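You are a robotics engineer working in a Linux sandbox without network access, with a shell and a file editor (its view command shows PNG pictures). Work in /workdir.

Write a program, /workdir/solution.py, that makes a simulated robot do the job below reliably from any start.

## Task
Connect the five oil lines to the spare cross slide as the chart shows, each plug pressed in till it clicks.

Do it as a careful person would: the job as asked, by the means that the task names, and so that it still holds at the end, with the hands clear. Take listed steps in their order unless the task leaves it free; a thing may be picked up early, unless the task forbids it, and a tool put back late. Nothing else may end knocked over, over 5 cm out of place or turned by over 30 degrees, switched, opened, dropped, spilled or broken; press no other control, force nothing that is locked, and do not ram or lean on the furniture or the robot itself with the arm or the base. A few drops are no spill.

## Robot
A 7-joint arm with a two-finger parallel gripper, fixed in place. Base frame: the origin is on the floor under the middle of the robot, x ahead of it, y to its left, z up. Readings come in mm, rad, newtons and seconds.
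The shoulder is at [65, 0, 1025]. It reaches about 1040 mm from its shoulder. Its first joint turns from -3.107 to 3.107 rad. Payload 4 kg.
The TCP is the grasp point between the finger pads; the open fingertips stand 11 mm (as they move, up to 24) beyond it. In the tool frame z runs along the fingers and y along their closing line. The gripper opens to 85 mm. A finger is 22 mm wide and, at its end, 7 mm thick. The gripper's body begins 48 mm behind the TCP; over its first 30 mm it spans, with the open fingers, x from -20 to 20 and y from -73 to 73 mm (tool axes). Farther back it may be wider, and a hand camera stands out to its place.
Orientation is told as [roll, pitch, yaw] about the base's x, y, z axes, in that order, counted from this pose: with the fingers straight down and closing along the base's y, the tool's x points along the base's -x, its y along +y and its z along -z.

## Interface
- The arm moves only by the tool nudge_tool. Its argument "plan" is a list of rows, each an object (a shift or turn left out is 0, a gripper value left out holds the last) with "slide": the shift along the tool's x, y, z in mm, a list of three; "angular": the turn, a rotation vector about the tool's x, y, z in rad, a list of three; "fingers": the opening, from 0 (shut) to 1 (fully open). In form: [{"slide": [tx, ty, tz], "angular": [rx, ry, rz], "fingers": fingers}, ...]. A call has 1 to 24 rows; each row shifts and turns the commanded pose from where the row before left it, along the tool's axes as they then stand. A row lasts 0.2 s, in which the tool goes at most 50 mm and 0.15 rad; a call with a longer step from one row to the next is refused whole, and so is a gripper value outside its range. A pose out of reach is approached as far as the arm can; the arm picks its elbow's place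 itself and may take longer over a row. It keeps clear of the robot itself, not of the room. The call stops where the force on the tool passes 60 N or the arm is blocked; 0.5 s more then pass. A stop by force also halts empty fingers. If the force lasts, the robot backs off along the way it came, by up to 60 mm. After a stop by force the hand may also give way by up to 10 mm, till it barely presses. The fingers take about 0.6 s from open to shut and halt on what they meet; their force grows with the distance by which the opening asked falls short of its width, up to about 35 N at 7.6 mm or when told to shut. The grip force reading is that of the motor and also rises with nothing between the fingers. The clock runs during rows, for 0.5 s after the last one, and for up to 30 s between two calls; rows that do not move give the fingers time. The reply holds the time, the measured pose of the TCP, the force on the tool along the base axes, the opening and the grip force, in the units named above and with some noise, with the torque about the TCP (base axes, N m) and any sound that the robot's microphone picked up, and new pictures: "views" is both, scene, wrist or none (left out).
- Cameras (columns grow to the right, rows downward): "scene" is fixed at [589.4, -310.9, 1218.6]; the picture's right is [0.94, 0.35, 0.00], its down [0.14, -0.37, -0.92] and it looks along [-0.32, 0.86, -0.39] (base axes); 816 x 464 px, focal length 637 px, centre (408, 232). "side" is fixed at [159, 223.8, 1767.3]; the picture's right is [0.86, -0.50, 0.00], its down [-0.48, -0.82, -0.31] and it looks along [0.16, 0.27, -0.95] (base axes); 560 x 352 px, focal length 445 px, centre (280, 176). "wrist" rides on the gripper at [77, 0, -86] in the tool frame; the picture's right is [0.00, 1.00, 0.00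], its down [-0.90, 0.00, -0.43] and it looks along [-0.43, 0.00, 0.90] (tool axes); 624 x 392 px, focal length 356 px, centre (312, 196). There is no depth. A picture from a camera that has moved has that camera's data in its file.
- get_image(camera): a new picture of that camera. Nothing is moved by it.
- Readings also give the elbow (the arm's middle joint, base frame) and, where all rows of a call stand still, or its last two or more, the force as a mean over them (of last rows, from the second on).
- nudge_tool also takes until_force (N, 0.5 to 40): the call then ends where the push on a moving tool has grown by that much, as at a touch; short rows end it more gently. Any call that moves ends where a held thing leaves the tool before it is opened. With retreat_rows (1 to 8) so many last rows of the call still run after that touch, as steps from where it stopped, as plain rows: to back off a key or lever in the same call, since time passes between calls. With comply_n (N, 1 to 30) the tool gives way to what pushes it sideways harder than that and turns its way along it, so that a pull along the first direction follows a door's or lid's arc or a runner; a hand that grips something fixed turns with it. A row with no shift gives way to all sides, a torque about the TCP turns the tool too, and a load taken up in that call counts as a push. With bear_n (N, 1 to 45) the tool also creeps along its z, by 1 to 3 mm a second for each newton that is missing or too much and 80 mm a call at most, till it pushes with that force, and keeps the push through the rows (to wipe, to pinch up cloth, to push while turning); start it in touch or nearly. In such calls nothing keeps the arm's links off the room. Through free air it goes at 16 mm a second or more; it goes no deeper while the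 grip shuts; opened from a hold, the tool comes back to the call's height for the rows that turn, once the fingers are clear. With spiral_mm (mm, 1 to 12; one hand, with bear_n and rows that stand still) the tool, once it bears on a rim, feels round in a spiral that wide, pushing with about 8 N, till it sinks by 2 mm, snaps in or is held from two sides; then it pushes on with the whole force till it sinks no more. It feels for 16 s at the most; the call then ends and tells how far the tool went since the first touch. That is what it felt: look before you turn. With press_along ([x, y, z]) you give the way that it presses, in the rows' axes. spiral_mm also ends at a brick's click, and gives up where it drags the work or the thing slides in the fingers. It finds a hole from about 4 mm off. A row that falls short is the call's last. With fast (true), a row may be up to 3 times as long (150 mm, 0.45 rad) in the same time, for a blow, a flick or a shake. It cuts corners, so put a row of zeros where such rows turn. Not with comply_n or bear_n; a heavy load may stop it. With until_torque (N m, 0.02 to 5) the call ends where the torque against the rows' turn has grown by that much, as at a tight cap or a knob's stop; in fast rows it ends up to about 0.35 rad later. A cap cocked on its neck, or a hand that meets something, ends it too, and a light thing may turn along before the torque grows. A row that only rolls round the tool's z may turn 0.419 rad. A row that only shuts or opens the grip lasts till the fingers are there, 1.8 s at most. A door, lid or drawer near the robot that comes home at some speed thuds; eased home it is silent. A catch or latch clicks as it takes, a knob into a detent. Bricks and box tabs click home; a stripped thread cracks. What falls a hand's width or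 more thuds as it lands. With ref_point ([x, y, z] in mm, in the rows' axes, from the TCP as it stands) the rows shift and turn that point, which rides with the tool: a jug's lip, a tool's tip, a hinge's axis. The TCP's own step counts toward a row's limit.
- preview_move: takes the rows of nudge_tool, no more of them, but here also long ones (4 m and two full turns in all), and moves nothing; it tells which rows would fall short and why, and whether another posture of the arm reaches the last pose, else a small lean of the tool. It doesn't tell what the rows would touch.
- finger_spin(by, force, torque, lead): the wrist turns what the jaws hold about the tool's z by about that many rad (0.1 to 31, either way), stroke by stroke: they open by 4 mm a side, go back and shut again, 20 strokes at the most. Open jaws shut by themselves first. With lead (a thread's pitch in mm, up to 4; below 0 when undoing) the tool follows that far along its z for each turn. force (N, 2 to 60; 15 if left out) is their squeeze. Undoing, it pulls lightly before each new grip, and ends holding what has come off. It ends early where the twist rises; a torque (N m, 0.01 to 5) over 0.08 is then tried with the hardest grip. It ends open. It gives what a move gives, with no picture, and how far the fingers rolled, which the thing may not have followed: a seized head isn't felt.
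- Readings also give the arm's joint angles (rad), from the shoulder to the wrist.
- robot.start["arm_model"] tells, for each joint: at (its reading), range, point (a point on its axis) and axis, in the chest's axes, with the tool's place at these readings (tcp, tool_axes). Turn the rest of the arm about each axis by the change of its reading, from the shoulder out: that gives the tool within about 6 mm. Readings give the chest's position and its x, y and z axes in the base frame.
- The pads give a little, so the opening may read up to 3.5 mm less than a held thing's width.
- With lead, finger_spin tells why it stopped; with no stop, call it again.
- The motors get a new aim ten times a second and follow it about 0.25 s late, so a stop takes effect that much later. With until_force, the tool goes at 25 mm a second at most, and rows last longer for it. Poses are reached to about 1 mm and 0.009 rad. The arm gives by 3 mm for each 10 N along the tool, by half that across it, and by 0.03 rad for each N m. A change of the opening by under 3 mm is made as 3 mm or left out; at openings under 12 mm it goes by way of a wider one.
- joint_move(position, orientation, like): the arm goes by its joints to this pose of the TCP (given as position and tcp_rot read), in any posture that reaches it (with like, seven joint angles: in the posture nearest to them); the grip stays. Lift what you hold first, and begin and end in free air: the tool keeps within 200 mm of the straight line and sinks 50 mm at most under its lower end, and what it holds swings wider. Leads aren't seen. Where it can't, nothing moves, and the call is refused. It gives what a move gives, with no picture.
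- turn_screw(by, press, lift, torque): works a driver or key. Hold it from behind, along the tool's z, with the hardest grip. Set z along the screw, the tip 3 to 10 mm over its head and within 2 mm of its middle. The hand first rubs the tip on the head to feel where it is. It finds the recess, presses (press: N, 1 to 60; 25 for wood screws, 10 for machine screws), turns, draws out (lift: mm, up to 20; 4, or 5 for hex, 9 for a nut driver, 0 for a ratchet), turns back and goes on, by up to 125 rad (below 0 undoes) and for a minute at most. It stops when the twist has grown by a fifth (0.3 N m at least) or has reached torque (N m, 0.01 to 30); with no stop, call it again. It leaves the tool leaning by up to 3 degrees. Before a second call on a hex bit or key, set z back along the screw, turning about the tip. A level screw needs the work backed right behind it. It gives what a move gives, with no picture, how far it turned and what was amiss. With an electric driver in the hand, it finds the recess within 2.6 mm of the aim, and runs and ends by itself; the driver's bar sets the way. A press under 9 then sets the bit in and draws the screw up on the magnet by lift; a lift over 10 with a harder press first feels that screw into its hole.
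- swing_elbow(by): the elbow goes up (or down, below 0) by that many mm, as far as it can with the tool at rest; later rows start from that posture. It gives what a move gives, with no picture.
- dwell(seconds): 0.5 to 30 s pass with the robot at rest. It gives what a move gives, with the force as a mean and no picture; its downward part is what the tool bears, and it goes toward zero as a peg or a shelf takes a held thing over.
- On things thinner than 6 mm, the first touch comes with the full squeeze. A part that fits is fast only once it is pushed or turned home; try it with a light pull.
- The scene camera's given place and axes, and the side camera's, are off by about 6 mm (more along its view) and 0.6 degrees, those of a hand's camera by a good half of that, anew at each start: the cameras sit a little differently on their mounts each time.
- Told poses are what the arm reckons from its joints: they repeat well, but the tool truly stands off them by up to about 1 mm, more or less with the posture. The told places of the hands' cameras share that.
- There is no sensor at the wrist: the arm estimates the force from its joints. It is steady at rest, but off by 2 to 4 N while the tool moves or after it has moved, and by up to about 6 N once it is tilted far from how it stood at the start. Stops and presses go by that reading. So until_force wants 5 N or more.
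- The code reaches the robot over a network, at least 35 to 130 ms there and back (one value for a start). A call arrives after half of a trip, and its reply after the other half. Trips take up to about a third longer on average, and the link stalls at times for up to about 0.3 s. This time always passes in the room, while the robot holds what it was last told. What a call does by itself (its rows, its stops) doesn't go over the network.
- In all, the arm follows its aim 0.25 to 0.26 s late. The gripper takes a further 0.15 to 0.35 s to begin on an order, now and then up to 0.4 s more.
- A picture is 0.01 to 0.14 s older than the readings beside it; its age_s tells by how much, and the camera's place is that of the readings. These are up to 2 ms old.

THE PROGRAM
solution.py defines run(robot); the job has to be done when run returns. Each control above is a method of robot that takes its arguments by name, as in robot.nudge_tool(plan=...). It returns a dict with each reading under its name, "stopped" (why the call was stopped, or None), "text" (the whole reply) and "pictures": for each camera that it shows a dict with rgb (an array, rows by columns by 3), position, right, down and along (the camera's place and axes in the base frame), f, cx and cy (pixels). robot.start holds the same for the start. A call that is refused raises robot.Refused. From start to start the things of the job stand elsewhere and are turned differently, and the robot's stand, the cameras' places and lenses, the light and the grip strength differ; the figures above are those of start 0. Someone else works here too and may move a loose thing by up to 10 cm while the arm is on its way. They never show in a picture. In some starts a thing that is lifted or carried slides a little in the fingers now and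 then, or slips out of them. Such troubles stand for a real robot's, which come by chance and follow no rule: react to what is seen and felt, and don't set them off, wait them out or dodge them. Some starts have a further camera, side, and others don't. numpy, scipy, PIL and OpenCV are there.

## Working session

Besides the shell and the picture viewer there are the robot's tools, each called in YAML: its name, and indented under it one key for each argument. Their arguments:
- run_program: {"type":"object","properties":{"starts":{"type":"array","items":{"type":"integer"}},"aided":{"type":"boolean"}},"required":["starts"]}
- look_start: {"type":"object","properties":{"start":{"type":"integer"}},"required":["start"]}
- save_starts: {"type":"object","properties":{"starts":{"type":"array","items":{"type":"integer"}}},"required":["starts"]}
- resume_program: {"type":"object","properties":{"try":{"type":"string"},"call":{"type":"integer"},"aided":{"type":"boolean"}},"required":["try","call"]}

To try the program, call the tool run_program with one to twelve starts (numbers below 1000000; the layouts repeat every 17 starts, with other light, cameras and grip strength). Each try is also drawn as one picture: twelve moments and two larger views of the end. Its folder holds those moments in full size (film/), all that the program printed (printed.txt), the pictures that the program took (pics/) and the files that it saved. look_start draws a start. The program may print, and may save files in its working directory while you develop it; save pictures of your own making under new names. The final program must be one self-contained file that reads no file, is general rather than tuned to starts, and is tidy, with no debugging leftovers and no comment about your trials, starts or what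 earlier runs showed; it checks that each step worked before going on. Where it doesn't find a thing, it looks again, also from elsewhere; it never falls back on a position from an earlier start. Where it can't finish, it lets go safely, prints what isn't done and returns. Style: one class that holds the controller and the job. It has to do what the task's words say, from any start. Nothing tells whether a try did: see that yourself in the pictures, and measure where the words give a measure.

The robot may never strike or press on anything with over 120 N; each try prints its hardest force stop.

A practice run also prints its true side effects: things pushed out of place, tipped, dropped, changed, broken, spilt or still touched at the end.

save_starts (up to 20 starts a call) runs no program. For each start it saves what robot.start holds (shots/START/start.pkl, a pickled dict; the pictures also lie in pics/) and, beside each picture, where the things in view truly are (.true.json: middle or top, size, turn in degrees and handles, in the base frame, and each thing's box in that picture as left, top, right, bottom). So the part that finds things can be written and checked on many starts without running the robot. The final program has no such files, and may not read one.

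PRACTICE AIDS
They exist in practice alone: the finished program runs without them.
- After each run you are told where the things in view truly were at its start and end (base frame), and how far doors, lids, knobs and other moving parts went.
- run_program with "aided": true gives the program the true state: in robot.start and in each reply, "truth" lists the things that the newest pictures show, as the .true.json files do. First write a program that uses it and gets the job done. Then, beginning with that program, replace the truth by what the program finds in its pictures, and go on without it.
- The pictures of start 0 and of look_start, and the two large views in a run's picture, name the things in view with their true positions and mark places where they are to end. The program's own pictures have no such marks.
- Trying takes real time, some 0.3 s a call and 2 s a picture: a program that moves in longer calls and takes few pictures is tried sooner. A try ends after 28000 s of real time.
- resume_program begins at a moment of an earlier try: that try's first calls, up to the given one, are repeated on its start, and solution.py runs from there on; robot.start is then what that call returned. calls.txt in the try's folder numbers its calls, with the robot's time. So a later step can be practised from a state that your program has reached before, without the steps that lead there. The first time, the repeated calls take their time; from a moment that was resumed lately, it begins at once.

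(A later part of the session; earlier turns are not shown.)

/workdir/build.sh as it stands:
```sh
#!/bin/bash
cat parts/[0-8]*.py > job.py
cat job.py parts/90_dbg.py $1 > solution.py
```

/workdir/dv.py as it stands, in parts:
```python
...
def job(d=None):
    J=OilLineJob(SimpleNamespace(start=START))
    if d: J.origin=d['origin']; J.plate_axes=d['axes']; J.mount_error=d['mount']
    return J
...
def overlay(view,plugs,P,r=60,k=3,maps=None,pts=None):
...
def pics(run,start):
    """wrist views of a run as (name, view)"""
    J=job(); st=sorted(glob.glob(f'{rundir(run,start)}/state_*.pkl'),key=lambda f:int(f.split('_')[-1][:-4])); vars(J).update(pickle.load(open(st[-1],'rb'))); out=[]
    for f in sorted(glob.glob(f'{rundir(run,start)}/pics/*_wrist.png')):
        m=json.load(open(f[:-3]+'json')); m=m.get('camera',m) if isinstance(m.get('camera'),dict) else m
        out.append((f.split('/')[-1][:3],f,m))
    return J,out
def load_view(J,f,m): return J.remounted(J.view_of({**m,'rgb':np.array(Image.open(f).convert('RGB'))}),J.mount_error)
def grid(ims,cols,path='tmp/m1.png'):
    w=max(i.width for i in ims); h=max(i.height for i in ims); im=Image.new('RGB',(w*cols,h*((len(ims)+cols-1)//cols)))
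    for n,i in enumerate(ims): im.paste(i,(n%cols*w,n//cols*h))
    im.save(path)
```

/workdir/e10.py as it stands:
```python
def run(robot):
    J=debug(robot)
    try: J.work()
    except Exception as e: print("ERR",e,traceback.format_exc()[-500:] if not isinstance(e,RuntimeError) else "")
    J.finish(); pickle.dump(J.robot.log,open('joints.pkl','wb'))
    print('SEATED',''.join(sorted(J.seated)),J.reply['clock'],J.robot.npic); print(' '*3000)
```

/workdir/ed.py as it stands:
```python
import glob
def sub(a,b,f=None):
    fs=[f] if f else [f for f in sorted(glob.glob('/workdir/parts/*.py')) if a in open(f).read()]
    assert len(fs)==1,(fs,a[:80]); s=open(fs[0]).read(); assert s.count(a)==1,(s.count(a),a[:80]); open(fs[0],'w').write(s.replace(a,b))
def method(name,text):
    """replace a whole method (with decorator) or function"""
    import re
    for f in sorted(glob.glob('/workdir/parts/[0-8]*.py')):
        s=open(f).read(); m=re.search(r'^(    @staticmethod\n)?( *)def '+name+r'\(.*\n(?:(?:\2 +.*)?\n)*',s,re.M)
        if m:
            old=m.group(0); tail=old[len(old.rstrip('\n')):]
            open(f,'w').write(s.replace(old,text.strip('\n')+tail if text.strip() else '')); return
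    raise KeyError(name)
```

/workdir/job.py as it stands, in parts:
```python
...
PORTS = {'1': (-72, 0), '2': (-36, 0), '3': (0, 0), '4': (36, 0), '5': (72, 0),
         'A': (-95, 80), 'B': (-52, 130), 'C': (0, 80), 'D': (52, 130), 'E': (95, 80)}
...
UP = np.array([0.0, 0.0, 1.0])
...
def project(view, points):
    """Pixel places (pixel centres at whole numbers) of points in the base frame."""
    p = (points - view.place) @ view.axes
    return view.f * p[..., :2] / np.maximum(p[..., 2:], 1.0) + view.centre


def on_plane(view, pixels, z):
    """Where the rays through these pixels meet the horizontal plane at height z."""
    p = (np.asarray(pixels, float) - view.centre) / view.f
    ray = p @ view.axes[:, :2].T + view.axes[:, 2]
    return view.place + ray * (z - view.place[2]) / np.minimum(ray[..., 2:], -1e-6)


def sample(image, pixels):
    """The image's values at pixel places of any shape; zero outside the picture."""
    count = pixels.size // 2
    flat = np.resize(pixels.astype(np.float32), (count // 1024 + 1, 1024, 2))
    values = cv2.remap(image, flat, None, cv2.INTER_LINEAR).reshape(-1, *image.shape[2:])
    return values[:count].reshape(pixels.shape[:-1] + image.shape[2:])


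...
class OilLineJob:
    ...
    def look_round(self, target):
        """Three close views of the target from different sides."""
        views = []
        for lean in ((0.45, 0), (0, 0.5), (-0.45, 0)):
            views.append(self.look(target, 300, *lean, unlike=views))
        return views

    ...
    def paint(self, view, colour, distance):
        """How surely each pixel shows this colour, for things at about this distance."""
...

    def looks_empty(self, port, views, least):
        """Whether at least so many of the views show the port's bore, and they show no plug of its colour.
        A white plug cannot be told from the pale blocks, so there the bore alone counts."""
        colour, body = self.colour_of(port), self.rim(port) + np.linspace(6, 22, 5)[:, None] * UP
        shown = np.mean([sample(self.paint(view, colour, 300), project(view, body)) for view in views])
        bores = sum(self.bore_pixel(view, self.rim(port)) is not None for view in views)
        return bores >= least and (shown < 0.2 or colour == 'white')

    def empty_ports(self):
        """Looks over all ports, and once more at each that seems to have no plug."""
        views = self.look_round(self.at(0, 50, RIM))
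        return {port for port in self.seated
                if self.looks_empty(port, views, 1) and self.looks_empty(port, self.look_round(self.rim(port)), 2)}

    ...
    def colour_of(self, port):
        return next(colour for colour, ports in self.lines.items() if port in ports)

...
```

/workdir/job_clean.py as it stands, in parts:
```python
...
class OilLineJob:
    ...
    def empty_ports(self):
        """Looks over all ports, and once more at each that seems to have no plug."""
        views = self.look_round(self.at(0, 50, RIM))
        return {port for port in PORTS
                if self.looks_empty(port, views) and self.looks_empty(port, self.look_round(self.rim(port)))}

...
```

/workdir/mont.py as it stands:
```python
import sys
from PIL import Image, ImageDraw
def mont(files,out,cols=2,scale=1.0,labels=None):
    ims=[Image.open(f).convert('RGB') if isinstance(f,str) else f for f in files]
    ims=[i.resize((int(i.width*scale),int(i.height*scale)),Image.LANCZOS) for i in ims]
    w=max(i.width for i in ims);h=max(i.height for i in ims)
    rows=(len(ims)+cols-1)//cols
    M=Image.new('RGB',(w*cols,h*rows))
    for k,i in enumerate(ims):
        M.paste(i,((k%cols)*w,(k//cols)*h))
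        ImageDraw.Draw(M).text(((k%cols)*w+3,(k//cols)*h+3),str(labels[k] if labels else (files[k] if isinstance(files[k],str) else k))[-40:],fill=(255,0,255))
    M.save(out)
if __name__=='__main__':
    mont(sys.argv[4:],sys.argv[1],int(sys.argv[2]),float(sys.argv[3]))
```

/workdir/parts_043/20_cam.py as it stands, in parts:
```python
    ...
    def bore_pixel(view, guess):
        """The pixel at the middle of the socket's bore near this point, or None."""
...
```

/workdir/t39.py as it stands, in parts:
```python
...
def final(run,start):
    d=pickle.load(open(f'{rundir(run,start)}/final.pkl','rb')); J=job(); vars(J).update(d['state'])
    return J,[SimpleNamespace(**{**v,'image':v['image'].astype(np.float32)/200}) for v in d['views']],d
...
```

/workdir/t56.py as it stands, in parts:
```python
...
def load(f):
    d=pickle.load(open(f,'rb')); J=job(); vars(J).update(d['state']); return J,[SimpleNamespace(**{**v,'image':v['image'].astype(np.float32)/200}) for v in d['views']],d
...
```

```bash
cd /workdir && W=420 ./log.sh 43 172 | sed -n '/# 464/,/# 710/p' | head -30; python sum.py 43 | awk '/^== /{p=($2!="043_start172")} p' | cut -c1-300; sed -n '/def bore_pixel/,/^    def [a-z_]*(self.*plate/p' parts/20_cam.py | head -50
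```

```text
# 464 t=780 red->B
 474 saw [350 13 8] h122 d-0 s0.76 [382 33 8] h120 d-0 s0.74 true [348 15 9] [381 35 9]
 again [-0.2 0.1 0] 0.5
 482 pick ok #0 cost 7.8 risk 1.2 tilt 45/-1 head -120 trail -180 spin 119 top 341 open 18.4
 swing [1.1 0.8 0.2 1.8 1.7 0.4 -2.3]
 tilt 0 rim 1.9 taps 7.8 at [-0.9 -0.9] press -1.6 [2 1 19] z0; eased -2.4 z0; shoulder -2.3 ! 569 nudge_tool stopped in row 1: the arm was blocked (hand on something outside); the [550.7, 447.8, 840.7] [-0.9, -2.2, 5.1] [1.1 0.8 0.2 1.7 1.7 0.4 -2.3]
 press 2.6 [-2 -2 20] z0; eased 0.2 z0; again -2.2; DRAWN z0; ! 592 nudge_tool pop [492.7, 495.0, 883.0] [1.1, -0.6, 0.2] 
# 610 t=986 red->B
 620 saw [337 15 14] h113 d26 s0.81 [401 68 8] h112 d0 s0.77 true [337 15 14] [401 70 9]
 again [-0 -0.2 -0.1] 0.64
 628 pick ok #0 cost 6.7 risk 0.1 tilt 45/-1 head -120 trail -180 spin 128 top 341 open 16.0
 swing [0.8 0.8 -0.2 1.8 1.7 0.6 -2.2]
 tilt 3 rim 0.2 taps 7.6 at [-1.5 -0] press 4.0 [-1 -2 23] click z0; eased -0.1 z0; left z0
EMPTY {'C'} TRUE 1:None B:2 2:None A:None 3:2 E:2 4:2 D:2 5:2 C:2
# 710 t=1153 white->C
== 043_start170
  ok E(1) 3(1) D(3) 4(1) 5(2) C(3)
  # 491 red->B | 502 saw [161 173 8] h101 d-0 s0.83 [200 180 8] h102 d0 s0.82  | 510 pick ok #0 cost 5.9 risk 0.7 ASIDE tilt 65/1 head 0 trail 19 open 18.5
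  # 527 red->B | 537 saw [411 100 8] h19 d-0 s0.88  | 545 pick ok #0 cost 12.0 risk 0.6 tilt 45/-1 head -150 trail -165 open 18.5 | ! 546 thud row 9: DROP
  ok B(2) A(1) 2(1)
  # 803 red->1 | 813 saw [-233 120 8] h-149 d0 s0.88  | 821 pick ok #0 cost 11.0 risk 1.0 ASIDE PINCH 54 [-188 149 10]>[-242 130 9] tilt 65/1 head 0 trail 140 open 1.7
  ok 1(1)
  EMPTY set() TRUE 1:1 B:1 2:1 A:1 3:1 E:1 4:1 D:1 5:1 C:1 |All five lines are connected. |SEATED 12345ABCDE 1575.7 136
== 043_start173
  ok E(1)
  # 82 yellow->3 | 93 saw [210 231 8] h26 d0 s0.83  | 101 pick ok #0 cost 6.7 risk 4.8 tilt 65/1 head -45 trail 40 open 18.8 | tilt 6 rim -3.1 taps rim -3.0 taps NOT IN
  # 138 yellow->3 | 148 saw [195 223 12] h-9 d14 s0.79  | 155 pick ok #0 cost 10.8 risk 0.2 ASIDE PINCH 54 [144 223 21]>[260 -15 9] tilt 85/1 head 0 trail -30 open 2.4
  ok 3(1) D(1 RF)
  # 297 green->4 | 309 saw [285 162 11] h10 d22 s0.80  | 317 pick ok #0 cost 1.4 risk 0.5 tilt 35/1 head -45 trail 83 open 18.4 | tilt 7 rim -4.4 taps rim -4.5 taps NOT IN
  ok 4(1) 5(1)
  # 503 white->C | 513 saw [280 89 12] h9 d10 s0.81  | 521 pick ok #0 cost 5.3 risk 0.7 tilt 65/1 head -165 trail -48 open 18.4 | tilt 3 rim 0.7 taps 7.2 at [-0.5 0.4] press 8.1 [-2 -1 26] z4; shoulder 7.9 press 8.3 [-0 -2 49] click z1; DRAWN z2; ! 601 pop [401.3, 460.6, 833.6 
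  # 612 CLEAR C of yellow | 631 pick ok #0 cost 0.9 risk 1.0 ASIDE PINCH 0 [-5 107 89]>[18 141 81] tilt 65/1 head 0 trail 0 open 2.8
  ok C(1 RF)
  EMPTY set() TRUE 1:None B:None 2:None A:None 3:1 E:1 4:1 D:1 5:1 C:1
  # 740 red->B | 751 saw [200 192 8] h110 d-0 s0.84 [267 214 8] h95 d-0 s0.84  | 759 pick ok #0 cost 7.3 risk 0.4 tilt 45/-1 head -105 trail -165 open 18.4 | tilt 1 rim 2.0 taps 8.1 at [-0.3 -0.5] press -2.0 [0 -1 24] z3; shoulder 4.5 press 5.8 [-2 -2 22] click z0; press 5.7 [-4 -4 22] z0;
  ok A(1) 2(1)
  # 1005 red->1 | 1015 saw [-181 158 8] h-157 d0 s0.85  | 1026 pick ok #0 cost 13.2 risk 2.4 ASIDE PINCH 0 [-181 158 8]>[-236 81 9] tilt 125/1 head 0 trail -165 open 16.8 | ! 1032 SHORT [203.7, 643.9, 842.2 [1.6 1.5 0.2 0 0.4 1.9 -2]
  # 1043 red->1 | 1052 saw [-176 136 8] h-141 d0 s0.79  | 1061 pick ok #0 cost 11.3 risk 4.5 tilt 85/-1 head -150 trail 81 open 18.4 | tilt 5 rim 1.2 taps 6.9 at [1.1 -0.7] press 10.6 [-1 -2 27] z6; shoulder 4.2 press 3.9 [-1 -1 16] click z0; press 3.9 [-2 -1 23] z0;
  EMPTY set() TRUE 1:1 B:1 2:1 A:1 3:1 E:1 4:1 D:1 5:1 C:1 |All five lines are connected. |SEATED 12345ABCDE 2065.1 171
== 043_start174
  ok E(1) 3(4) D(1) 4(1)
  # 330 CLEAR 5 of yellow | 345 pick ok #0 cost 1.6 risk 1.4 ASIDE PINCH 0 [75 -0 59]>[105 -4 51] tilt 125/1 head 0 trail 0 open 2.7 | ! 349 row 2:  [568.3, 157.6, 816.2  | HOOKED [161 -22 76] [-1.8 3.4 0.4]
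  ok 5(1 RF) C(1) B(6) A(1) 2(1) 1(1 sh0.0)
  EMPTY set() TRUE 1:1 B:1 2:1 A:1 3:1 E:1 4:1 D:1 5:1 C:1 |All five lines are connected. |SEATED 12345ABCDE 1474.1 119
== 043_start176
  ok E(1) 3(1) D(1 RF) 4(1) 5(1) C(1 sh-1.2) B(1) A(1 RF) 2(1)
  # 698 CLEAR 1 of blue | 717 pick ok #0 cost -0.4 risk 0.3 ASIDE PINCH 0 [-75 8 62]>[-83 37 54] tilt 85/1 head 0 trail 0 open 2.4
  ok 1(1)
  EMPTY set() TRUE 1:2 B:2 2:2 A:2 3:2 E:2 4:2 D:2 5:2 C:2 |All five lines are connected. |SEATED 12345ABCDE 1407.7 124
== 043_start177
  # 26 yellow->E | 34 saw [209 28 8] h101 d0 s0.82 [171 20 8] h102 d0 s0.81  | 42 pick ok #0 cost 4.6 risk 0.8 tilt 55/-1 head 165 trail 0 open 18.4 | ! 43 row 5: DROP
  ok E(1)
  # 104 yellow->3 | 113 saw [310 48 10] h-27 d12 s0.81  | 121 pick ok #0 cost 1.6 risk 0.1 tilt 45/1 head -30 trail 40 open 18.4 | tilt 4 rim 0.4 taps 4.8 at [0.4 0.5] -0.2 7.0 press 7.8 [-0 -3 27] z3; shoulder 3.5 press 4.5 [-0 -2 26] click z0; press 4.4 [-1 -2 22] z0;
  # 222 green->D | 233 saw [-406 -29 8] h67 d0 s0.83 [-443 -13 8] h67 d0 s0.82  | RF RF RF RF RF RF 248 pick ok #2 cost 6.8 risk 0.7 tilt 45/1 head -180 trail 0 open 18.4 | tilt 6 rim 0.0 taps -0.1 0.0 1.3 0.0 -0.2 -0.1 0.1 -0.2 0.1 4.4 at [3.9 -1] 0.1 4.4 press 12.6 [-2 -2 28] z9; shoulder 8.7 pres
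  ok 4(1) 5(13) C(1)
  # 749 red->B | 760 saw [252 208 8] h88 d-0 s0.85 [291 205 8] h85 d-0 s0.83  | 768 pick ok #0 cost 9.6 risk 0.8 tilt 45/-1 head -105 trail -165 open 18.4 | ! 771 SHORT [620.8, 247.7, 1028.5 [-0.2 1.2 -2 1.4 -1.6 -1.6 3.1] | ! 772 SHORT [621.2, 247.0, 1028.7 [-0.2 1.2 -2 1.4 -1.6 -1.6 3.1] | ! 773 S
  # 789 red->B | 800 saw [277 151 8] h-29 d0 s0.87 [228 137 8] h-104 d-0 s0.85  | 808 pick ok #0 cost 9.0 risk 1.8 tilt 55/-1 head 15 trail -165 open 16.0 | tilt 6 rim 1.0 taps 0.2 5.1 at [-2.3 -0.7] press 11.1 [-1 -3 27] z7; shoulder 6.3 press 5.3 [0 -1 15] click z0; press 4.3 [-1 -3 21] z-1;
  ok A(1)
  # 975 blue->2 | 981 saw [-309 67 8] h-153 d0 s0.82  | 989 pick ok #0 cost 4.3 risk 0.4 tilt 45/1 head -135 trail 126 open 18.4 | tilt 5 rim 0.3 taps 6.5 at [-1.2 -0.5] press -1.5 [0 0 24] z4; shoulder 2.5 press 2.7 [-2 -2 30] click z-1; press 2.7 [-2 -2 21] z-1;
  ok 1(1)
  EMPTY set() TRUE 1:0 B:0 2:0 A:0 3:0 E:0 4:0 D:0 5:0 C:0 |All five lines are connected. |SEATED 12345ABCDE 1718.8 143
== 043_start178
  # 23 yellow->E | 31 saw [223 1 8] h52 d0 s0.83 [254 -24 8] h51 d0 s0.82  | 39 pick ok #0 cost 6.6 risk 2.8 tilt 75/-1 head -15 trail 30 open 18.3 | tilt 5 rim -0.0 taps 4.7 at [1.4 -0.5] -0.2 4.5 press 9.8 [-1 -3 27] z5; shoulder 4.3 press 2.8 [0 -3 22] click z0; press 2.6 [-2 -2 22] z-1;
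  # 140 yellow->3 | 148 saw [137 175 11] h14 d15 s0.77  | 155 pick ok #0 cost 8.1 risk 1.1 ASIDE PINCH 0 [137 175 11]>[221 152 9] tilt 85/1 head 0 trail 30 open 29.3
  # 159 yellow->3 | 167 saw [196 154 9] h15 d9 s0.80  | 175 pick ok #0 cost 2.4 risk 0.6 tilt 65/1 head -30 trail 40 open 18.3 | ! 177 row 7: DROP
  # 179 yellow->3 | 187 saw [95 41 57] h24 d49 s0.59  | 195 pick ok #0 cost 3.5 risk 1.1 tilt 75/-1 head -30 trail 40 open 18.3 | tilt 3 rim -0.6 taps 7.3 at [2.3 -1] press 8.0 [-0 -1 29] z4; shoulder 6.2 press 5.8 [0 -5 25] click z0; press 5.5 [0 -0 22] z0;
  ok D(3) 4(1) 5(1) C(1) B(1) A(1) 2(1)
  # 799 red->1 | 805 saw [-175 152 8] h-151 d0 s0.78  | 813 pick ok #0 cost 12.8 risk 3.2 ASIDE PINCH 0 [-175 152 8]>[-236 81 9] tilt 125/1 head 0 trail -165 open 16.8
  # 829 red->1 | 835 saw [-169 136 8] h-141 d0 s0.83  | 845 pick ok #0 cost 12.8 risk 0.4 ASIDE PINCH 0 [-169 136 8]>[-236 81 9] tilt 125/-1 head 0 trail -165 open 18.3
  # 860 red->1 | 866 saw [-182 131 8] h-143 d0 s0.84  | 877 pick ok #0 cost 15.4 risk 0.3 ASIDE PINCH 0 [-182 131 8]>[-236 81 9] tilt 125/-1 head 0 trail -165 open 18.3
  # 896 red->1 | 904 saw [-182 130 8] h-143 d-0 s0.83  | 912 pick ok #0 cost 18.9 risk 1.7 ASIDE PINCH 0 [-182 130 8]>[-242 130 9] tilt 85/1 head 0 trail -180 open 18.3
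  # 929 red->1 | 937 saw [-214 140 8] h-153 d0 s0.83  | 946 pick ok #0 cost 7.9 risk 1.8 tilt 85/-1 head -150 trail 81 open 18.3 | tilt 1 rim 1.3 taps 1.7 0.2 0.3 0.0 6.6 at [-0.5 1] 0.1 7.3 press 6.3 [-1 -0 28] z2; shoulder 4.5 ! 1067 row 1: BLOCKED (hand on something outside); the [254.5, 413.2, 8
  EMPTY set() TRUE 1:2 B:2 2:2 A:2 3:2 E:2 4:2 D:2 5:2 C:2 |All five lines are connected. |SEATED 12345ABCDE 2032.4 172
== 043_start179
  ok E(1) 3(1) D(1) 4(1) 5(1)
  # 356 white->C | 366 saw [224 70 12] h-13 d22 s0.81  | 374 pick ok #0 cost 3.4 risk 0.0 tilt 45/1 head 180 trail -48 open 18.3 | tilt 1 rim 0.6 taps 7.6 at [0.9 -1.1] press 7.8 [-2 -1 26] z3; shoulder 4.2 press 4.9 [-1 -2 20] click z0; press 4.8 [-3 -2 23] z-1;
  # 467 red->B | 476 saw [357 167 8] h64 d0 s0.82 [321 179 8] h70 d-0 s0.81  | 484 pick ok #0 cost 7.3 risk 0.8 tilt 45/-1 head -105 trail 165 open 18.3 | ! 489 SHORT [274.2, 650.7, 1079.3 [0.8 1.1 -1.9 0.9 -1.5 -1.7 3.1] | ! 490 SHORT [274.5, 650.6, 1079.4 [0.8 1.1 -1.9 0.9 -1.6 -1.7 3.1] | ! 494 S
  # 509 red->B | 518 saw  | 534 saw  | 542 saw  | 552 saw  | 565 saw [-289 197 8] h-158 d0 s0.79 [-174 139 8] h-29 d0 s0.75  | 574 pick ok #0 cost 8.2 risk 1.7 tilt 75/-1 head -150 trail 165 open 16.1 | tilt 4 rim 0.7 taps 7.2 at [-1.9 1.2] press 8.3 [-1 -1 29] z4; shoulder 4.9 press 4.7 [-0 -1 22] 
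  # 672 blue->A | 680 saw [-187 79 8] h83 d0 s0.70 [-166 76 8] h87 d0 s0.69  | RF RF 689 pick ok #0 cost 6.4 risk 0.1 ASIDE PINCH 68 [-199 12 12]>[-330 20 9] tilt 65/1 head 0 trail 177 open 2.8
  ok A(1) 2(1)
  # 841 red->1 | 851 saw [-94 193 10] h157 d11 s0.79  | 859 pick ok #0 cost 5.1 risk 0.4 tilt 75/-1 head -165 trail 81 open 18.3 | ! 860 row 3: DROP
  ok 1(1)
  EMPTY set() TRUE 1:1 B:1 2:1 A:1 3:1 E:1 4:1 D:1 5:1 C:1 |All five lines are connected. |SEATED 12345ABCDE 1655.2 160
== 043_start182
  ok E(1)
  # 84 yellow->3 | 95 saw [331 65 10] h-13 d9 s0.77  | 103 pick ok #0 cost 1.6 risk 0.2 tilt 45/1 head -45 trail 40 open 18.4 | tilt 5 rim -0.7 taps 5.2 at [1.8 0.4] press 9.5 [-2 -4 28] z5; shoulder 4.1 press 2.8 [-1 -4 22] click z-1; press 2.7 [-2 -3 24] z-1;
  ok D(1)
  # 275 green->4 | 287 saw [282 179 8] h-1 d-0 s0.82  | 294 pick ok #0 cost 9.7 risk 0.8 ASIDE PINCH 0 [282 179 8]>[236 179 9] tilt 65/1 head 0 trail 55 open 18.8
  ok 4(1) 5(1) C(1) B(1) A(1)
  # 682 blue->2 | 692 saw [-266 109 8] h-150 d0 s0.84  | 699 pick ok #0 cost 9.4 risk 0.8 ASIDE PINCH 0 [-266 109 8]>[-235 42 9] tilt 65/1 head 0 trail 155 open 16.7
  # 711 blue->2 | 721 saw [-240 38 8] h-141 d-0 s0.84  | 730 pick ok #0 cost 5.0 risk 0.5 tilt 75/-1 head -150 trail 126 open 18.4 | tilt 1 rim -0.2 taps 6.9 at [0.2 -0.4] press 6.3 [-1 -2 30] z2; shoulder 2.7 press 5.3 [-1 -1 29] click z0; press 5.3 [-2 -2 22] z0;
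  # 831 CLEAR 2 of white | 847 pick ok #0 cost 9.0 risk 7.4 ASIDE PINCH 0 [-39 1 65]>[-69 7 57] tilt 125/-1 head 0 trail 0 open 0.0
  # 862 blue->2 | 872 saw [-238 38 8] h-155 d0 s0.78  | 880 pick ok #0 cost 5.2 risk 1.4 tilt 65/1 head -120 trail 126 open 18.4 | tilt 0 rim 0.9 taps 6.4 at [0.1 0.2] press 5.4 [-1 -2 27] z2; shoulder 0.9 press 4.8 [-2 -2 38] click z1; DRAWN z3; ! 952 pop [353.3, 447.1, 833.3 
  # 959 CLEAR 2 of white | RF RF 981 pick ok #0 cost 3.5 risk 0.8 ASIDE PINCH 0 [-25 22 78]>[-69 42 70] tilt 45/-1 head 0 trail 0 open 2.9
  # 997 blue->2 | 1007 saw [-231 38 8] h-161 d0 s0.81  | 1015 pick ok #0 cost 4.7 risk 0.8 tilt 65/1 head -120 trail 126 open 18.1 | tilt 1 rim 0.9 taps 7.4 at [0.5 0.5] press 4.0 [-1 -0 15] click z0; ! 1054 row 2:  [330.9, 438.9, 826.5  | HOOKED [-57 -39 86] [5.2 1.4 0.3] | ! 1056 row 2:  [348.6, 4
  EMPTY set() TRUE 1:None B:1 2:1 A:1 3:1 E:1 4:1 D:1 5:1 C:1
  # 1091 red->1 | 1101 saw [-210 192 8] h-178 d0 s0.81  | 1108 pick ok #0 cost 11.8 risk 1.4 ASIDE PINCH 0 [-210 192 8]>[-242 130 9] tilt 65/1 head 0 trail 180 open 17.7
  # 1120 red->1 | 1130 saw [-242 130 8] h-156 d0 s0.81  | 1137 pick ok #0 cost 12.8 risk 1.1 ASIDE PINCH 0 [-242 130 8]>[-236 179 9] tilt 65/1 head 0 trail 165 open 17.3 | RF
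  # 1150 red->1 | 1160 saw [-237 179 8] h-177 d-0 s0.81  | 1167 pick ok #0 cost 14.6 risk 1.4 ASIDE PINCH 0 [-237 179 8]>[-178 202 9] tilt 65/1 head 0 trail 110 open 17.3
  # 1180 red->1 | 1190 saw [-188 204 8] h169 d0 s0.83  | 1198 pick ok #0 cost 18.3 risk 2.6 ASIDE PINCH 0 [-188 204 8]>[-236 81 9] tilt 85/1 head 0 trail -165 open 12.0
  # 1213 red->1 | 1223 saw [-225 92 8] h-145 d10 s0.84  | 1232 pick ok #0 cost 6.8 risk 0.9 tilt 85/-1 head -135 trail 81 open 18.4 | tilt 4 rim -0.5 taps -0.1 5.1 at [-2.1 -0.3] press 9.6 [-2 -3 27] z5; shoulder 4.1 press 3.4 [-1 -1 23] click z0; press 3.3 [-2 -2 22] z-1;
  EMPTY set() TRUE 1:1 B:1 2:1 A:1 3:1 E:1 4:1 D:1 5:1 C:1 |All five lines are connected. |SEATED 12345ABCDE 2359.4 203
== 043_start184
  ok E(1)
  # 83 yellow->3 | 95 saw [341 130 15] h-5 d29 s0.75  | 103 pick ok #0 cost 2.5 risk 1.0 tilt 35/1 head -45 trail 40 open 18.4 | tilt 4 rim -0.4 taps 7.3 at [0.8 -0.2] press 9.3 [-3 -4 27] z5; shoulder 3.6 press 2.6 [-1 -4 34] click z0; press 2.7 [-2 -2 21] z0;
  # 199 green->D | 209 saw [-401 183 8] h127 d-0 s0.78 [-436 164 8] h125 d-0 s0.77  | 218 pick ok #0 cost 9.3 risk 2.5 tilt 45/1 head -165 trail 0 open 18.4 | tilt 1 rim 1.6 taps 6.4 at [-0.4 1.1] press 3.8 [-1 -2 16] click z0; ! 264 row 3:  [484.3, 506.7, 845.3  | HOOKED [4 118 105] [4 -2.3 -0.6] |
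  ok 4(1) 5(1) C(1)
  # 499 red->B | 509 saw [303 105 8] h99 d0 s0.83 [369 105 8] h86 d0 s0.82  | 517 pick ok #0 cost 7.8 risk 0.4 tilt 45/-1 head -105 trail 180 open 18.4 | ! 527 SHORT [270.7, 494.9, 1073.4 [3.1 -0.3 1.7 2 1 0.4 -0]
  ok B(1) A(1)
  # 718 blue->2 | 728 saw [-266 107 8] h-157 d0 s0.85  | 735 pick ok #0 cost 9.1 risk 1.0 ASIDE PINCH 38 [-233 123 7]>[-285 80 9] tilt 65/1 head 0 trail 140 open 2.9
  ok 2(1)
  # 823 red->1 | 833 saw [-183 184 8] h-173 d0 s0.76  | 843 saw  | NO PLAN
  # 853 red->1 | 863 saw [-183 185 8] h-172 d0 s0.77  | 872 pick ok #0 cost 22.8 risk 9.7 ASIDE PINCH 0 [-183 185 8]>[-197 130 9] tilt 125/-1 head 0 trail -140 open 16.7 | ! 873 row 2: DROP
  # 886 red->1 | 896 saw [-181 191 8] h-176 d0 s0.82  | 906 saw  | NO PLAN
  # 916 red->1 | 926 saw [-181 191 8] h-177 d0 s0.82  | 936 saw  | 943 pick ok #0 cost 35.0 risk 2.1 ASIDE PINCH 216 [-15 184 55]>[-97 130 9] tilt 45/1 head 0 trail 180 open 2.9
  # 959 red->1 | 969 saw [-155 162 14] h163 d33 s0.71  | 977 pick ok #0 cost 5.4 risk 1.7 tilt 35/1 head 180 trail 81 open 16.0 | tilt 5 rim -0.2 taps 0.5 0.1 6.7 at [1.3 1] press 10.6 [-2 -2 27] z6; shoulder 3.0 press 2.5 [-1 -2 15] click z0; press 2.4 [-2 -3 22] z0;
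  EMPTY set() TRUE 1:1 B:1 2:1 A:1 3:1 E:1 4:1 D:1 5:1 C:1 |All five lines are connected. |SEATED 12345ABCDE 2033.3 170
== 043_start185
  ok E(1) 3(3)
  # 164 green->D | 174 saw [-414 200 10] h98 d1 s0.82 [-375 205 8] h98 d-0 s0.77  | 184 pick ok #0 cost 4.7 risk 0.5 tilt 35/1 head 165 trail 0 open 18.5 | tilt 10 rim 1.7 taps 0.4 0.2 0.7 0.1 0.1 0.4 0.3 0.3 0.2 4.2 at [3.8 -0.4] 0.3 4.4 press 13.5 [-3 -2 26] z9; ! 326 row 1: DROP | shoulder 6.0 pr
  # 371 green->4 | 381 saw [278 81 10] h7 d14 s0.77  | 389 pick ok #0 cost 1.4 risk 0.6 tilt 55/1 head -30 trail 83 open 18.5 | tilt 3 rim 1.3 taps 6.6 at [0.4 0.1] press 8.5 [0 -2 27] z4; shoulder 4.6 press 4.4 [-1 -3 27] click z-1; press 4.4 [-1 -1 21] z-1;
  ok 5(1)
  # 543 white->C | 553 saw [197 118 13] h4 d22 s0.81  | 561 pick ok #0 cost 5.3 risk 0.0 tilt 55/1 head -165 trail -48 open 18.5 | tilt 2 rim 1.5 taps 0.4 0.2 5.1 at [1.4 -0.5] press 2.2 [-2 -1 26] click z0; left z1
  ok B(2)
  # 714 blue->A | 722 saw [-181 164 8] h61 d0 s0.72 [-159 155 8] h63 d0 s0.70  | 732 pick ok #0 cost 7.5 risk 0.1 ASIDE PINCH 54 [-208 118 13]>[-410 100 9] tilt 65/1 head 0 trail -175 open 2.9
  ok A(3)
  # 838 blue->2 | 845 saw [-185 91 11] h159 d5 s0.79  | 854 pick ok #0 cost 4.9 risk 0.7 tilt 65/1 head -135 trail 126 open 18.5 | ! 855 row 5: DROP
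  ok 2(1) 1(1)
  EMPTY set() TRUE 1:2 B:2 2:2 A:2 3:2 E:2 4:2 D:2 5:2 C:3 |All five lines are connected. |SEATED 12345ABCDE 1518.4 137
== 043_start186
  ok E(1) 3(1 RF) D(1 RF)
  # 219 green->4 | 231 saw [294 134 8] h-14 d0 s0.81  | 239 pick ok #0 cost 1.1 risk 0.4 tilt 45/1 head -45 trail 83 open 18.5 | tilt 1 rim 0.3 taps 4.8 at [-0.1 -0.7] 0.3 6.9 press 8.1 [-1 -3 26] z4; shoulder 2.7 press 3.6 [-1 1 23] click z0; press 3.4 [-2 -0 23] z0;
  # 339 white->5 | 349 saw [-319 141 8] h86 d-0 s0.92 [-292 135 8] h62 d0 s0.91  | 358 pick ok #0 cost 8.1 risk 0.2 ASIDE PINCH 54 [-316 88 11]>[-410 100 9] tilt 65/1 head 0 trail 173 open 2.9
  ok 5(2)
  # 455 white->C | 465 saw [213 66 14] h-30 d21 s0.81  | 473 pick ok #0 cost 2.8 risk 0.0 tilt 55/1 head 180 trail -48 open 18.0 | ! 474 row 9: DROP
  # 484 white->C | 496 saw [170 59 14] h-49 d28 s0.86  | 504 pick ok #0 cost 3.4 risk 0.6 tilt 55/1 head 180 trail -48 open 16.1 | tilt 15 rim 0.5 taps 0.2 -0.1 0.5 -0.2 0.0 -1.3 -1.3 -1.5 -1.3 -1.0 -0.7 -3.1 NOT IN
  ok C(1)
  # 704 red->B | 714 saw [312 89 8] h67 d0 s0.82 [350 76 8] h68 d0 s0.81  | 722 pick ok #0 cost 7.8 risk 0.5 tilt 45/-1 head -120 trail 180 open 18.5 | ! 727 SHORT [264.4, 586.1, 1075.5 [0.7 1.2 -2 1.2 -1.6 -1.8 3.1] | ! 728 SHORT [264.5, 586.0, 1075.6 [0.7 1.2 -2 1.2 -1.6 -1.8 3.1] | ! 729 SHORT [2
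  ok B(1) A(1)
  # 934 blue->2 | 942 saw [-180 21 11] h163 d23 s0.83  | 950 pick ok #0 cost 3.4 risk 0.5 tilt 35/1 head 165 trail 126 open 18.5 | tilt 0 rim 0.5 taps 5.2 at [-0.3 0.1] press 8.3 [-2 -2 28] z4; shoulder 2.6 press 2.8 [-1 -1 20] click z0; press 2.7 [-2 -2 24] z0;
  ok 1(3)
  EMPTY set() TRUE 1:0 B:0 2:0 A:0 3:0 E:0 4:0 D:0 5:0 C:0 |All five lines are connected. |SEATED 12345ABCDE 1848.2 168
    def bore_pixel(view, guess):
        """The pixel at the middle of the socket's bore near this point, or None."""
        steps = np.arange(-14, 14.01, 0.25)
        x, y = np.meshgrid(steps, steps)
        points = guess + np.stack([x, y, 0 * x], -1)
        patch = sample(view.image, project(view, points))
        brass = np.clip(patch[..., :2].mean(-1) - patch[..., 2], 0, None)
        brass = np.clip(brass / max(np.percentile(brass, 85), 0.05), 0, 1)
        radius = np.hypot(x, y)[28:-28, 28:-28]
        ring, hole = (radius > 5) & (radius < 7), radius < 3.6
        fit = cv2.filter2D(brass, -1, ring / ring.sum() - hole / hole.sum())[28:-28, 28:-28]
        if fit.max() < 0.45:
            return None
        weight = np.clip(fit - 0.8 * fit.max(), 0, None)
        return project(view, np.average(points[28:-28, 28:-28], (0, 1), weight))

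    def adjust(self, views):
        """Solves for the plate's pose and the hand camera's mounting from the sockets' bores."""
        pattern = np.array([(*place, RIM - 0.8) for place in PORTS.values()])
        seen = [(i, port, self.bore_pixel(self.remounted(view, self.mount_error), self.at(*port)))
                for i, view in enumerate(views) for port in pattern]
        seen = [entry for entry in seen if entry[2] is not None]
        if len(seen) < 5 * len(views):
            return False

        def misfit(x):
            arm_errors = x[10:].reshape(-1, 3)
            cameras = [self.remounted(view, x[4:10]) for view in views]
            pixels = [project(cameras[i], x[:3] + turn(UP * x[3]) @ port + arm_errors[i]) - pixel
                      for i, port, pixel in seen]
            return np.concatenate([np.ravel(pixels) / 0.2, x[4:7] / 3, x[7:10] / 0.007, x[10:] / 0.5])

        start = np.r_[self.origin, azimuth_of(self.plate_axes[:, 0]), self.mount_error, np.zeros(3 * len(views))]
        fit = least_squares(misfit, start, loss='soft_l1', x_scale='jac')
        if np.median(abs(fit.fun)) > 3:
            return False
        self.origin, self.plate_axes, self.mount_error = fit.x[:3], turn(UP * fit.x[3]), fit.x[4:10]
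        return True

    def find_plate(self):
        """Finds the sockets, coarsely in any view and then exactly with the hand camera."""
        found = self.place_plate(map(self.view_of, self.robot.start['pictures'].values()))
        for azimuth in np.radians([45, 0, 90, -45, 135, -90]):
            spot = self.at(0, 60) if found else np.array([0, 0, BENCH_GUESS]) + 550 * level(azimuth)
            self.mount_error = np.zeros(6)
            view = self.look(spot, 400)
            found = self.place_plate([view])
            if found and self.adjust([view]):
                views = [self.look(self.at(0, 55, RIM), 250, *lean) for lean in (
                    (0.5, 0.1, 0), (0.1, 0, 0.9), (0, 0.45, 0), (-0.1, 0, -0.9), (-0.5, 0.1, 0))]
```

```bash
cd /workdir && sed -n '1,/def bore_pixel/p' parts/20_cam.py | head -75; cat > t81.py <<'E'
from dv import *
J,P=pics(43,172); print([(n) for n,f,m in P][55:85])
rim=J.rim('C'); ims=[]
import re
for n,f,m in P[50:90]:
    v=load_view(J,f,m); c=project(v,rim)
    if 60<c[0]<560 and 60<c[1]<330 and np.linalg.norm(v.place-rim)<360:
        b=J.bore_pixel(v,rim); im=overlay(v,[],rim,r=30,k=2.5,pts=[rim]); a=np.array(im); cv2.putText(a,n+(' B' if b is not None else ''),(2,12),0,.45,(255,0,255)); ims.append(Image.fromarray(a))
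grid(ims[:24],8)
E
python t81.py
```

```text
    # -------------------------------------------------------------- cameras

    def view_of(self, picture):
        """A picture with its colour cast taken out, and the geometry of its camera."""
        image = picture['rgb'].astype(np.float32) / 255
        pixels = image[::3, ::3].reshape(-1, 3)
        high, low = pixels.max(1), pixels.min(1)
        grey = pixels[(high > 0.12) & (high < 0.92) & (high - low < 0.3 * high)]
        if len(grey) > 100:
            image /= np.median(grey / grey.mean(1, keepdims=True), 0)
        axes = np.column_stack([picture[key] for key in ('right', 'down', 'along')])
        return SimpleNamespace(image=image, place=np.array(picture['position'], float), axes=axes,
                               f=picture['f'], centre=np.array([picture['cx'], picture['cy']]) - 0.5)

    @staticmethod
    def remounted(view, error):
        """The view as seen from where the hand camera really sits."""
        return SimpleNamespace(**{**vars(view), 'place': view.place + view.axes @ error[:3],
                                  'axes': view.axes @ turn(error[3:])})

    def snapshot(self):
        picture = self.robot.get_image(camera='wrist')['pictures']['wrist']
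        return self.remounted(self.view_of(picture), self.mount_error)

    def look(self, target, distance, left=0.0, outward=0.0, spin=0.0, unlike=()):
        """A view of the target from above. The line of sight leans to the left and outward by these
        slopes, or by the nearest ones that the arm can take and that are unlike the given views'."""
        azimuth = azimuth_of(target - self.shoulder)
        change = np.mgrid[-0.6:0.61:0.1, -0.6:0.81:0.1].reshape(2, -1).T
        slopes = change + (left, outward)
        along = unit(slopes @ level(azimuth + np.array([np.pi / 2, 0])) - UP)
        down = unit(np.cross(along, level(azimuth + spin - np.pi / 2)))
        rot = np.stack([np.cross(down, along), down, along], -1) @ CAMERA_AXES.T
        pos = target - distance * along - rot @ CAMERA_PLACE
        pos -= along * (np.maximum(self.origin[2] + 40 + 185 * bool(self.seated) - pos[:, 2], 0) / -along[:, 2])[:, None]
        joints = self.posture(pos, rot)
        strain = (np.maximum(joints[:, 0] - MAST_AZIMUTH, 0) * 4 + 3 * (abs(joints[:, 3] - 1.35) > 1)
                  + self.hazard(pos, rot, 85) + self.drift(pos, rot))
        for view in unlike:
            strain += 2 * ramp(np.linalg.norm(along - view.axes[:, 2], axis=1), 0.5, 0.1)
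        best = np.argmin(strain + np.linalg.norm(change, axis=1))
        if not self.glide(pos[best], rot[best], steady=True, opening=85):
            self.travel(pos[best], rot[best])
            self.set_fingers(85)
        return self.snapshot()

    def look_round(self, target):
        """Three close views of the target from different sides."""
        views = []
        for lean in ((0.45, 0), (0, 0.5), (-0.45, 0)):
            views.append(self.look(target, 300, *lean, unlike=views))
        return views

    def climb(self, score, start, spread):
        """Maximises a score over rows of parameters by a narrowing random search."""
        best, scatter = start, spread * np.eye(len(start))
        for _ in range(16):
            tries = best + self.random.normal(size=(160, len(start))) @ scatter
            steps = tries[np.argsort(-score(tries))[:20]] - best
            scatter = np.linalg.cholesky(steps.T @ steps / 20 + 0.01 * np.eye(len(start))).T
            best = best + steps.mean(0)
        return best, score(best[None])[0]

    # ---------------------------------------------------------------- plate

    def at(self, u, v, height=0.0):
        return self.origin + self.plate_axes @ [u, v, height]

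    def rim(self, port):
        return self.at(*PORTS[port], RIM)

    def match_ports(self, view):
        """Fits the pattern of the ten sockets to a view's brass spots: (score, port 3, heading)."""
        hsv = cv2.cvtColor(cv2.GaussianBlur(view.image, (0, 0), 0.8), cv2.COLOR_RGB2HSV)
        brass = (abs(hsv[..., 0] - 40) < 15) & (hsv[..., 1] > 0.35) & (hsv[..., 2] > 0.15)
['114', '114', '116', '116', '116', '117', '117', '117', '118', '118', '119', '119', '119', '120', '120', '120', '121', '121', '121', '121', '121', '122', '122', '123', '123', '123', '124', '124', '124', '125']
```

View /workdir/tmp/m1.png

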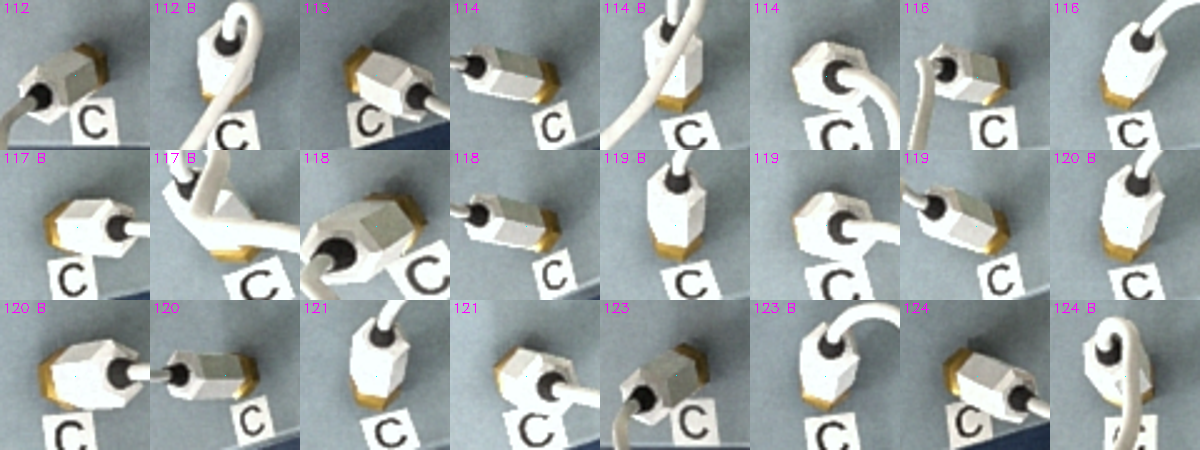

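```bash
cd /workdir && cat > t82.py <<'E'
from dv import *
R=[]
for f in sorted(glob.glob('runs/04[13]_*/sock_*.pkl'))[::2]:
    d=pickle.load(open(f,'rb')); J=job(); vars(J).update(d['state'])
    for v in d['views']:
        v=SimpleNamespace(**{**v,'image':v['image'].astype(np.float32)/200})
        for p in PORTS:
            rim=J.rim(p)
            if np.linalg.norm(rim-J.rim(d['port']))>(1 if p not in J.seated else 75): continue
            b=J.bore_pixel(v,rim)
            if b is None: R.append((p in J.seated,J.colour_of(p)=='white',0,0,0)); continue
            R.append((p in J.seated,J.colour_of(p)=='white',1,np.linalg.norm(on_plane(v,b,rim[2])-rim),sample(v.image,b).max()))
R=np.array(R,float)
for s,w in ((0,0),(0,1),(1,0),(1,1)):
    X=R[(R[:,0]==s)&(R[:,1]==w)]; Y=X[X[:,2]>0]; print('seated',s,'white',w,len(X),'found',len(Y),'offset',np.percentile(Y[:,3],[0,5,50,95,99]),'bright',np.percentile(Y[:,4],[0,5,50,95,99]),'pass',((Y[:,3]<3)&(Y[:,4]<0.35)).sum())
E
python t82.py
```

```text
seated 0 white 0 345 found 323 offset [0.02 0.12 0.49 1.28 2.69] bright [0.07 0.1  0.16 0.52 0.67] pass 291
seated 0 white 1 135 found 109 offset [0.01 0.11 0.58 3.2  3.64] bright [0.07 0.1  0.14 1.   1.01] pass 84
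seated 1 white 0 663 found 143 offset [1.05 2.32 5.59 8.76 9.03] bright [0.05 0.07 0.14 0.6  0.95] pass 5Traceback (most recent call last):
  File "/workdir/t82.py", line 15, in <module>
    X=R[(R[:,0]==s)&(R[:,1]==w)]; Y=X[X[:,2]>0]; print('seated',s,'white',w,len(X),'found',len(Y),'offset',np.percentile(Y[:,3],[0,5,50,95,99]),'bright',np.percentile(Y[:,4],[0,5,50,95,99]),'pass',((Y[:,3]<3)&(Y[:,4]<0.35)).sum())
                                                                                                           ~~~~~~~~~~~~~^^^^^^^^^^^^^^^^^^^^^^^
    return _quantile_unchecked(
        a, q, axis, out, overwrite_input, method, keepdims, weights)
    return _ureduce(a,
                    func=_quantile_ureduce_func,
    ...<5 lines>...
                    overwrite_input=overwrite_input,
                    method=method)
    r = func(a, **kwargs)
    result = _quantile(arr,
                       quantiles=q,
    ...<2 lines>...
                       out=out,
                       weights=wgt)
    slices_having_nans = np.isnan(arr[-1, ...])
                                  ~~~^^^^^^^^^
IndexError: index -1 is out of bounds for axis 0 with size 0
```

```bash
cd /workdir && cat > tmp/e.py <<'E'
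from ed import *
method('looks_empty','''
    def shows_bore(self, view, port):
        """Whether the view shows a dark hole in a ring of brass right at the port."""
        rim = self.rim(port)
        pixel = self.bore_pixel(view, rim)
        return (pixel is not None and np.linalg.norm(on_plane(view, pixel, rim[2]) - rim) < 3
                and sample(view.image, pixel).max() < 0.4)

    def looks_empty(self, port, views):
        """Whether one of the views shows the port's bore, and they show no plug of its colour.
        A white plug cannot be told from the pale blocks, so there the bore alone counts."""
        colour, body = self.colour_of(port), self.rim(port) + np.linspace(6, 22, 5)[:, None] * UP
        shown = np.mean([sample(self.paint(view, colour, 300), project(view, body)) for view in views])
        return (shown < 0.2 or colour == 'white') and any(self.shows_bore(view, port) for view in views)
''')
sub("""if self.looks_empty(port, views, 1) and self.looks_empty(port, self.look_round(self.rim(port)), 2)}""","""if self.looks_empty(port, views) and self.looks_empty(port, self.look_round(self.rim(port)))}""")
E
python tmp/e.py; ./build.sh e10.py; cat > t83.py <<'E'
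from dv import *
J,P=pics(43,172); n=k=o=0
for nm,f,m in P[::2]:
    if int(f.split('/')[-1].split('_')[0])<500: continue
    v=load_view(J,f,m)
    for p in 'C5':
        rim=J.rim(p); c=project(v,rim)
        if 60<c[0]<560 and 60<c[1]<330 and np.linalg.norm(v.place-rim)<360: n+=1; k+=J.shows_bore(v,p); o+=J.bore_pixel(v,rim) is not None
print('white seated views',n,'old',o,'new',k)
bad=tot=0
for f in sorted(glob.glob('runs/03[3-5]_*/final.pkl')+glob.glob('runs/04[13]_*/final.pkl')):
    d=pickle.load(open(f,'rb')); J=job(); vars(J).update(d['state']); V=[SimpleNamespace(**{**v,'image':v['image'].astype(np.float32)/200}) for v in d['views']]
    e=[p for p in PORTS if J.looks_empty(p,V)]; miss=[p for p in PORTS if p not in J.seated]
    if e or miss: print(f[5:17],'empty',e,'unseated',miss)
E
python t83.py
```

```text
white seated views 452 old 119 new 0
033_start105 empty ['1'] unseated ['1']
033_start111 empty ['2'] unseated ['2']
035_start136 empty ['1'] unseated ['1']
035_start144 empty ['5'] unseated []
035_start150 empty ['3'] unseated ['3']
041_start167 empty ['1'] unseated ['1']
043_start172 empty [] unseated ['C']
```

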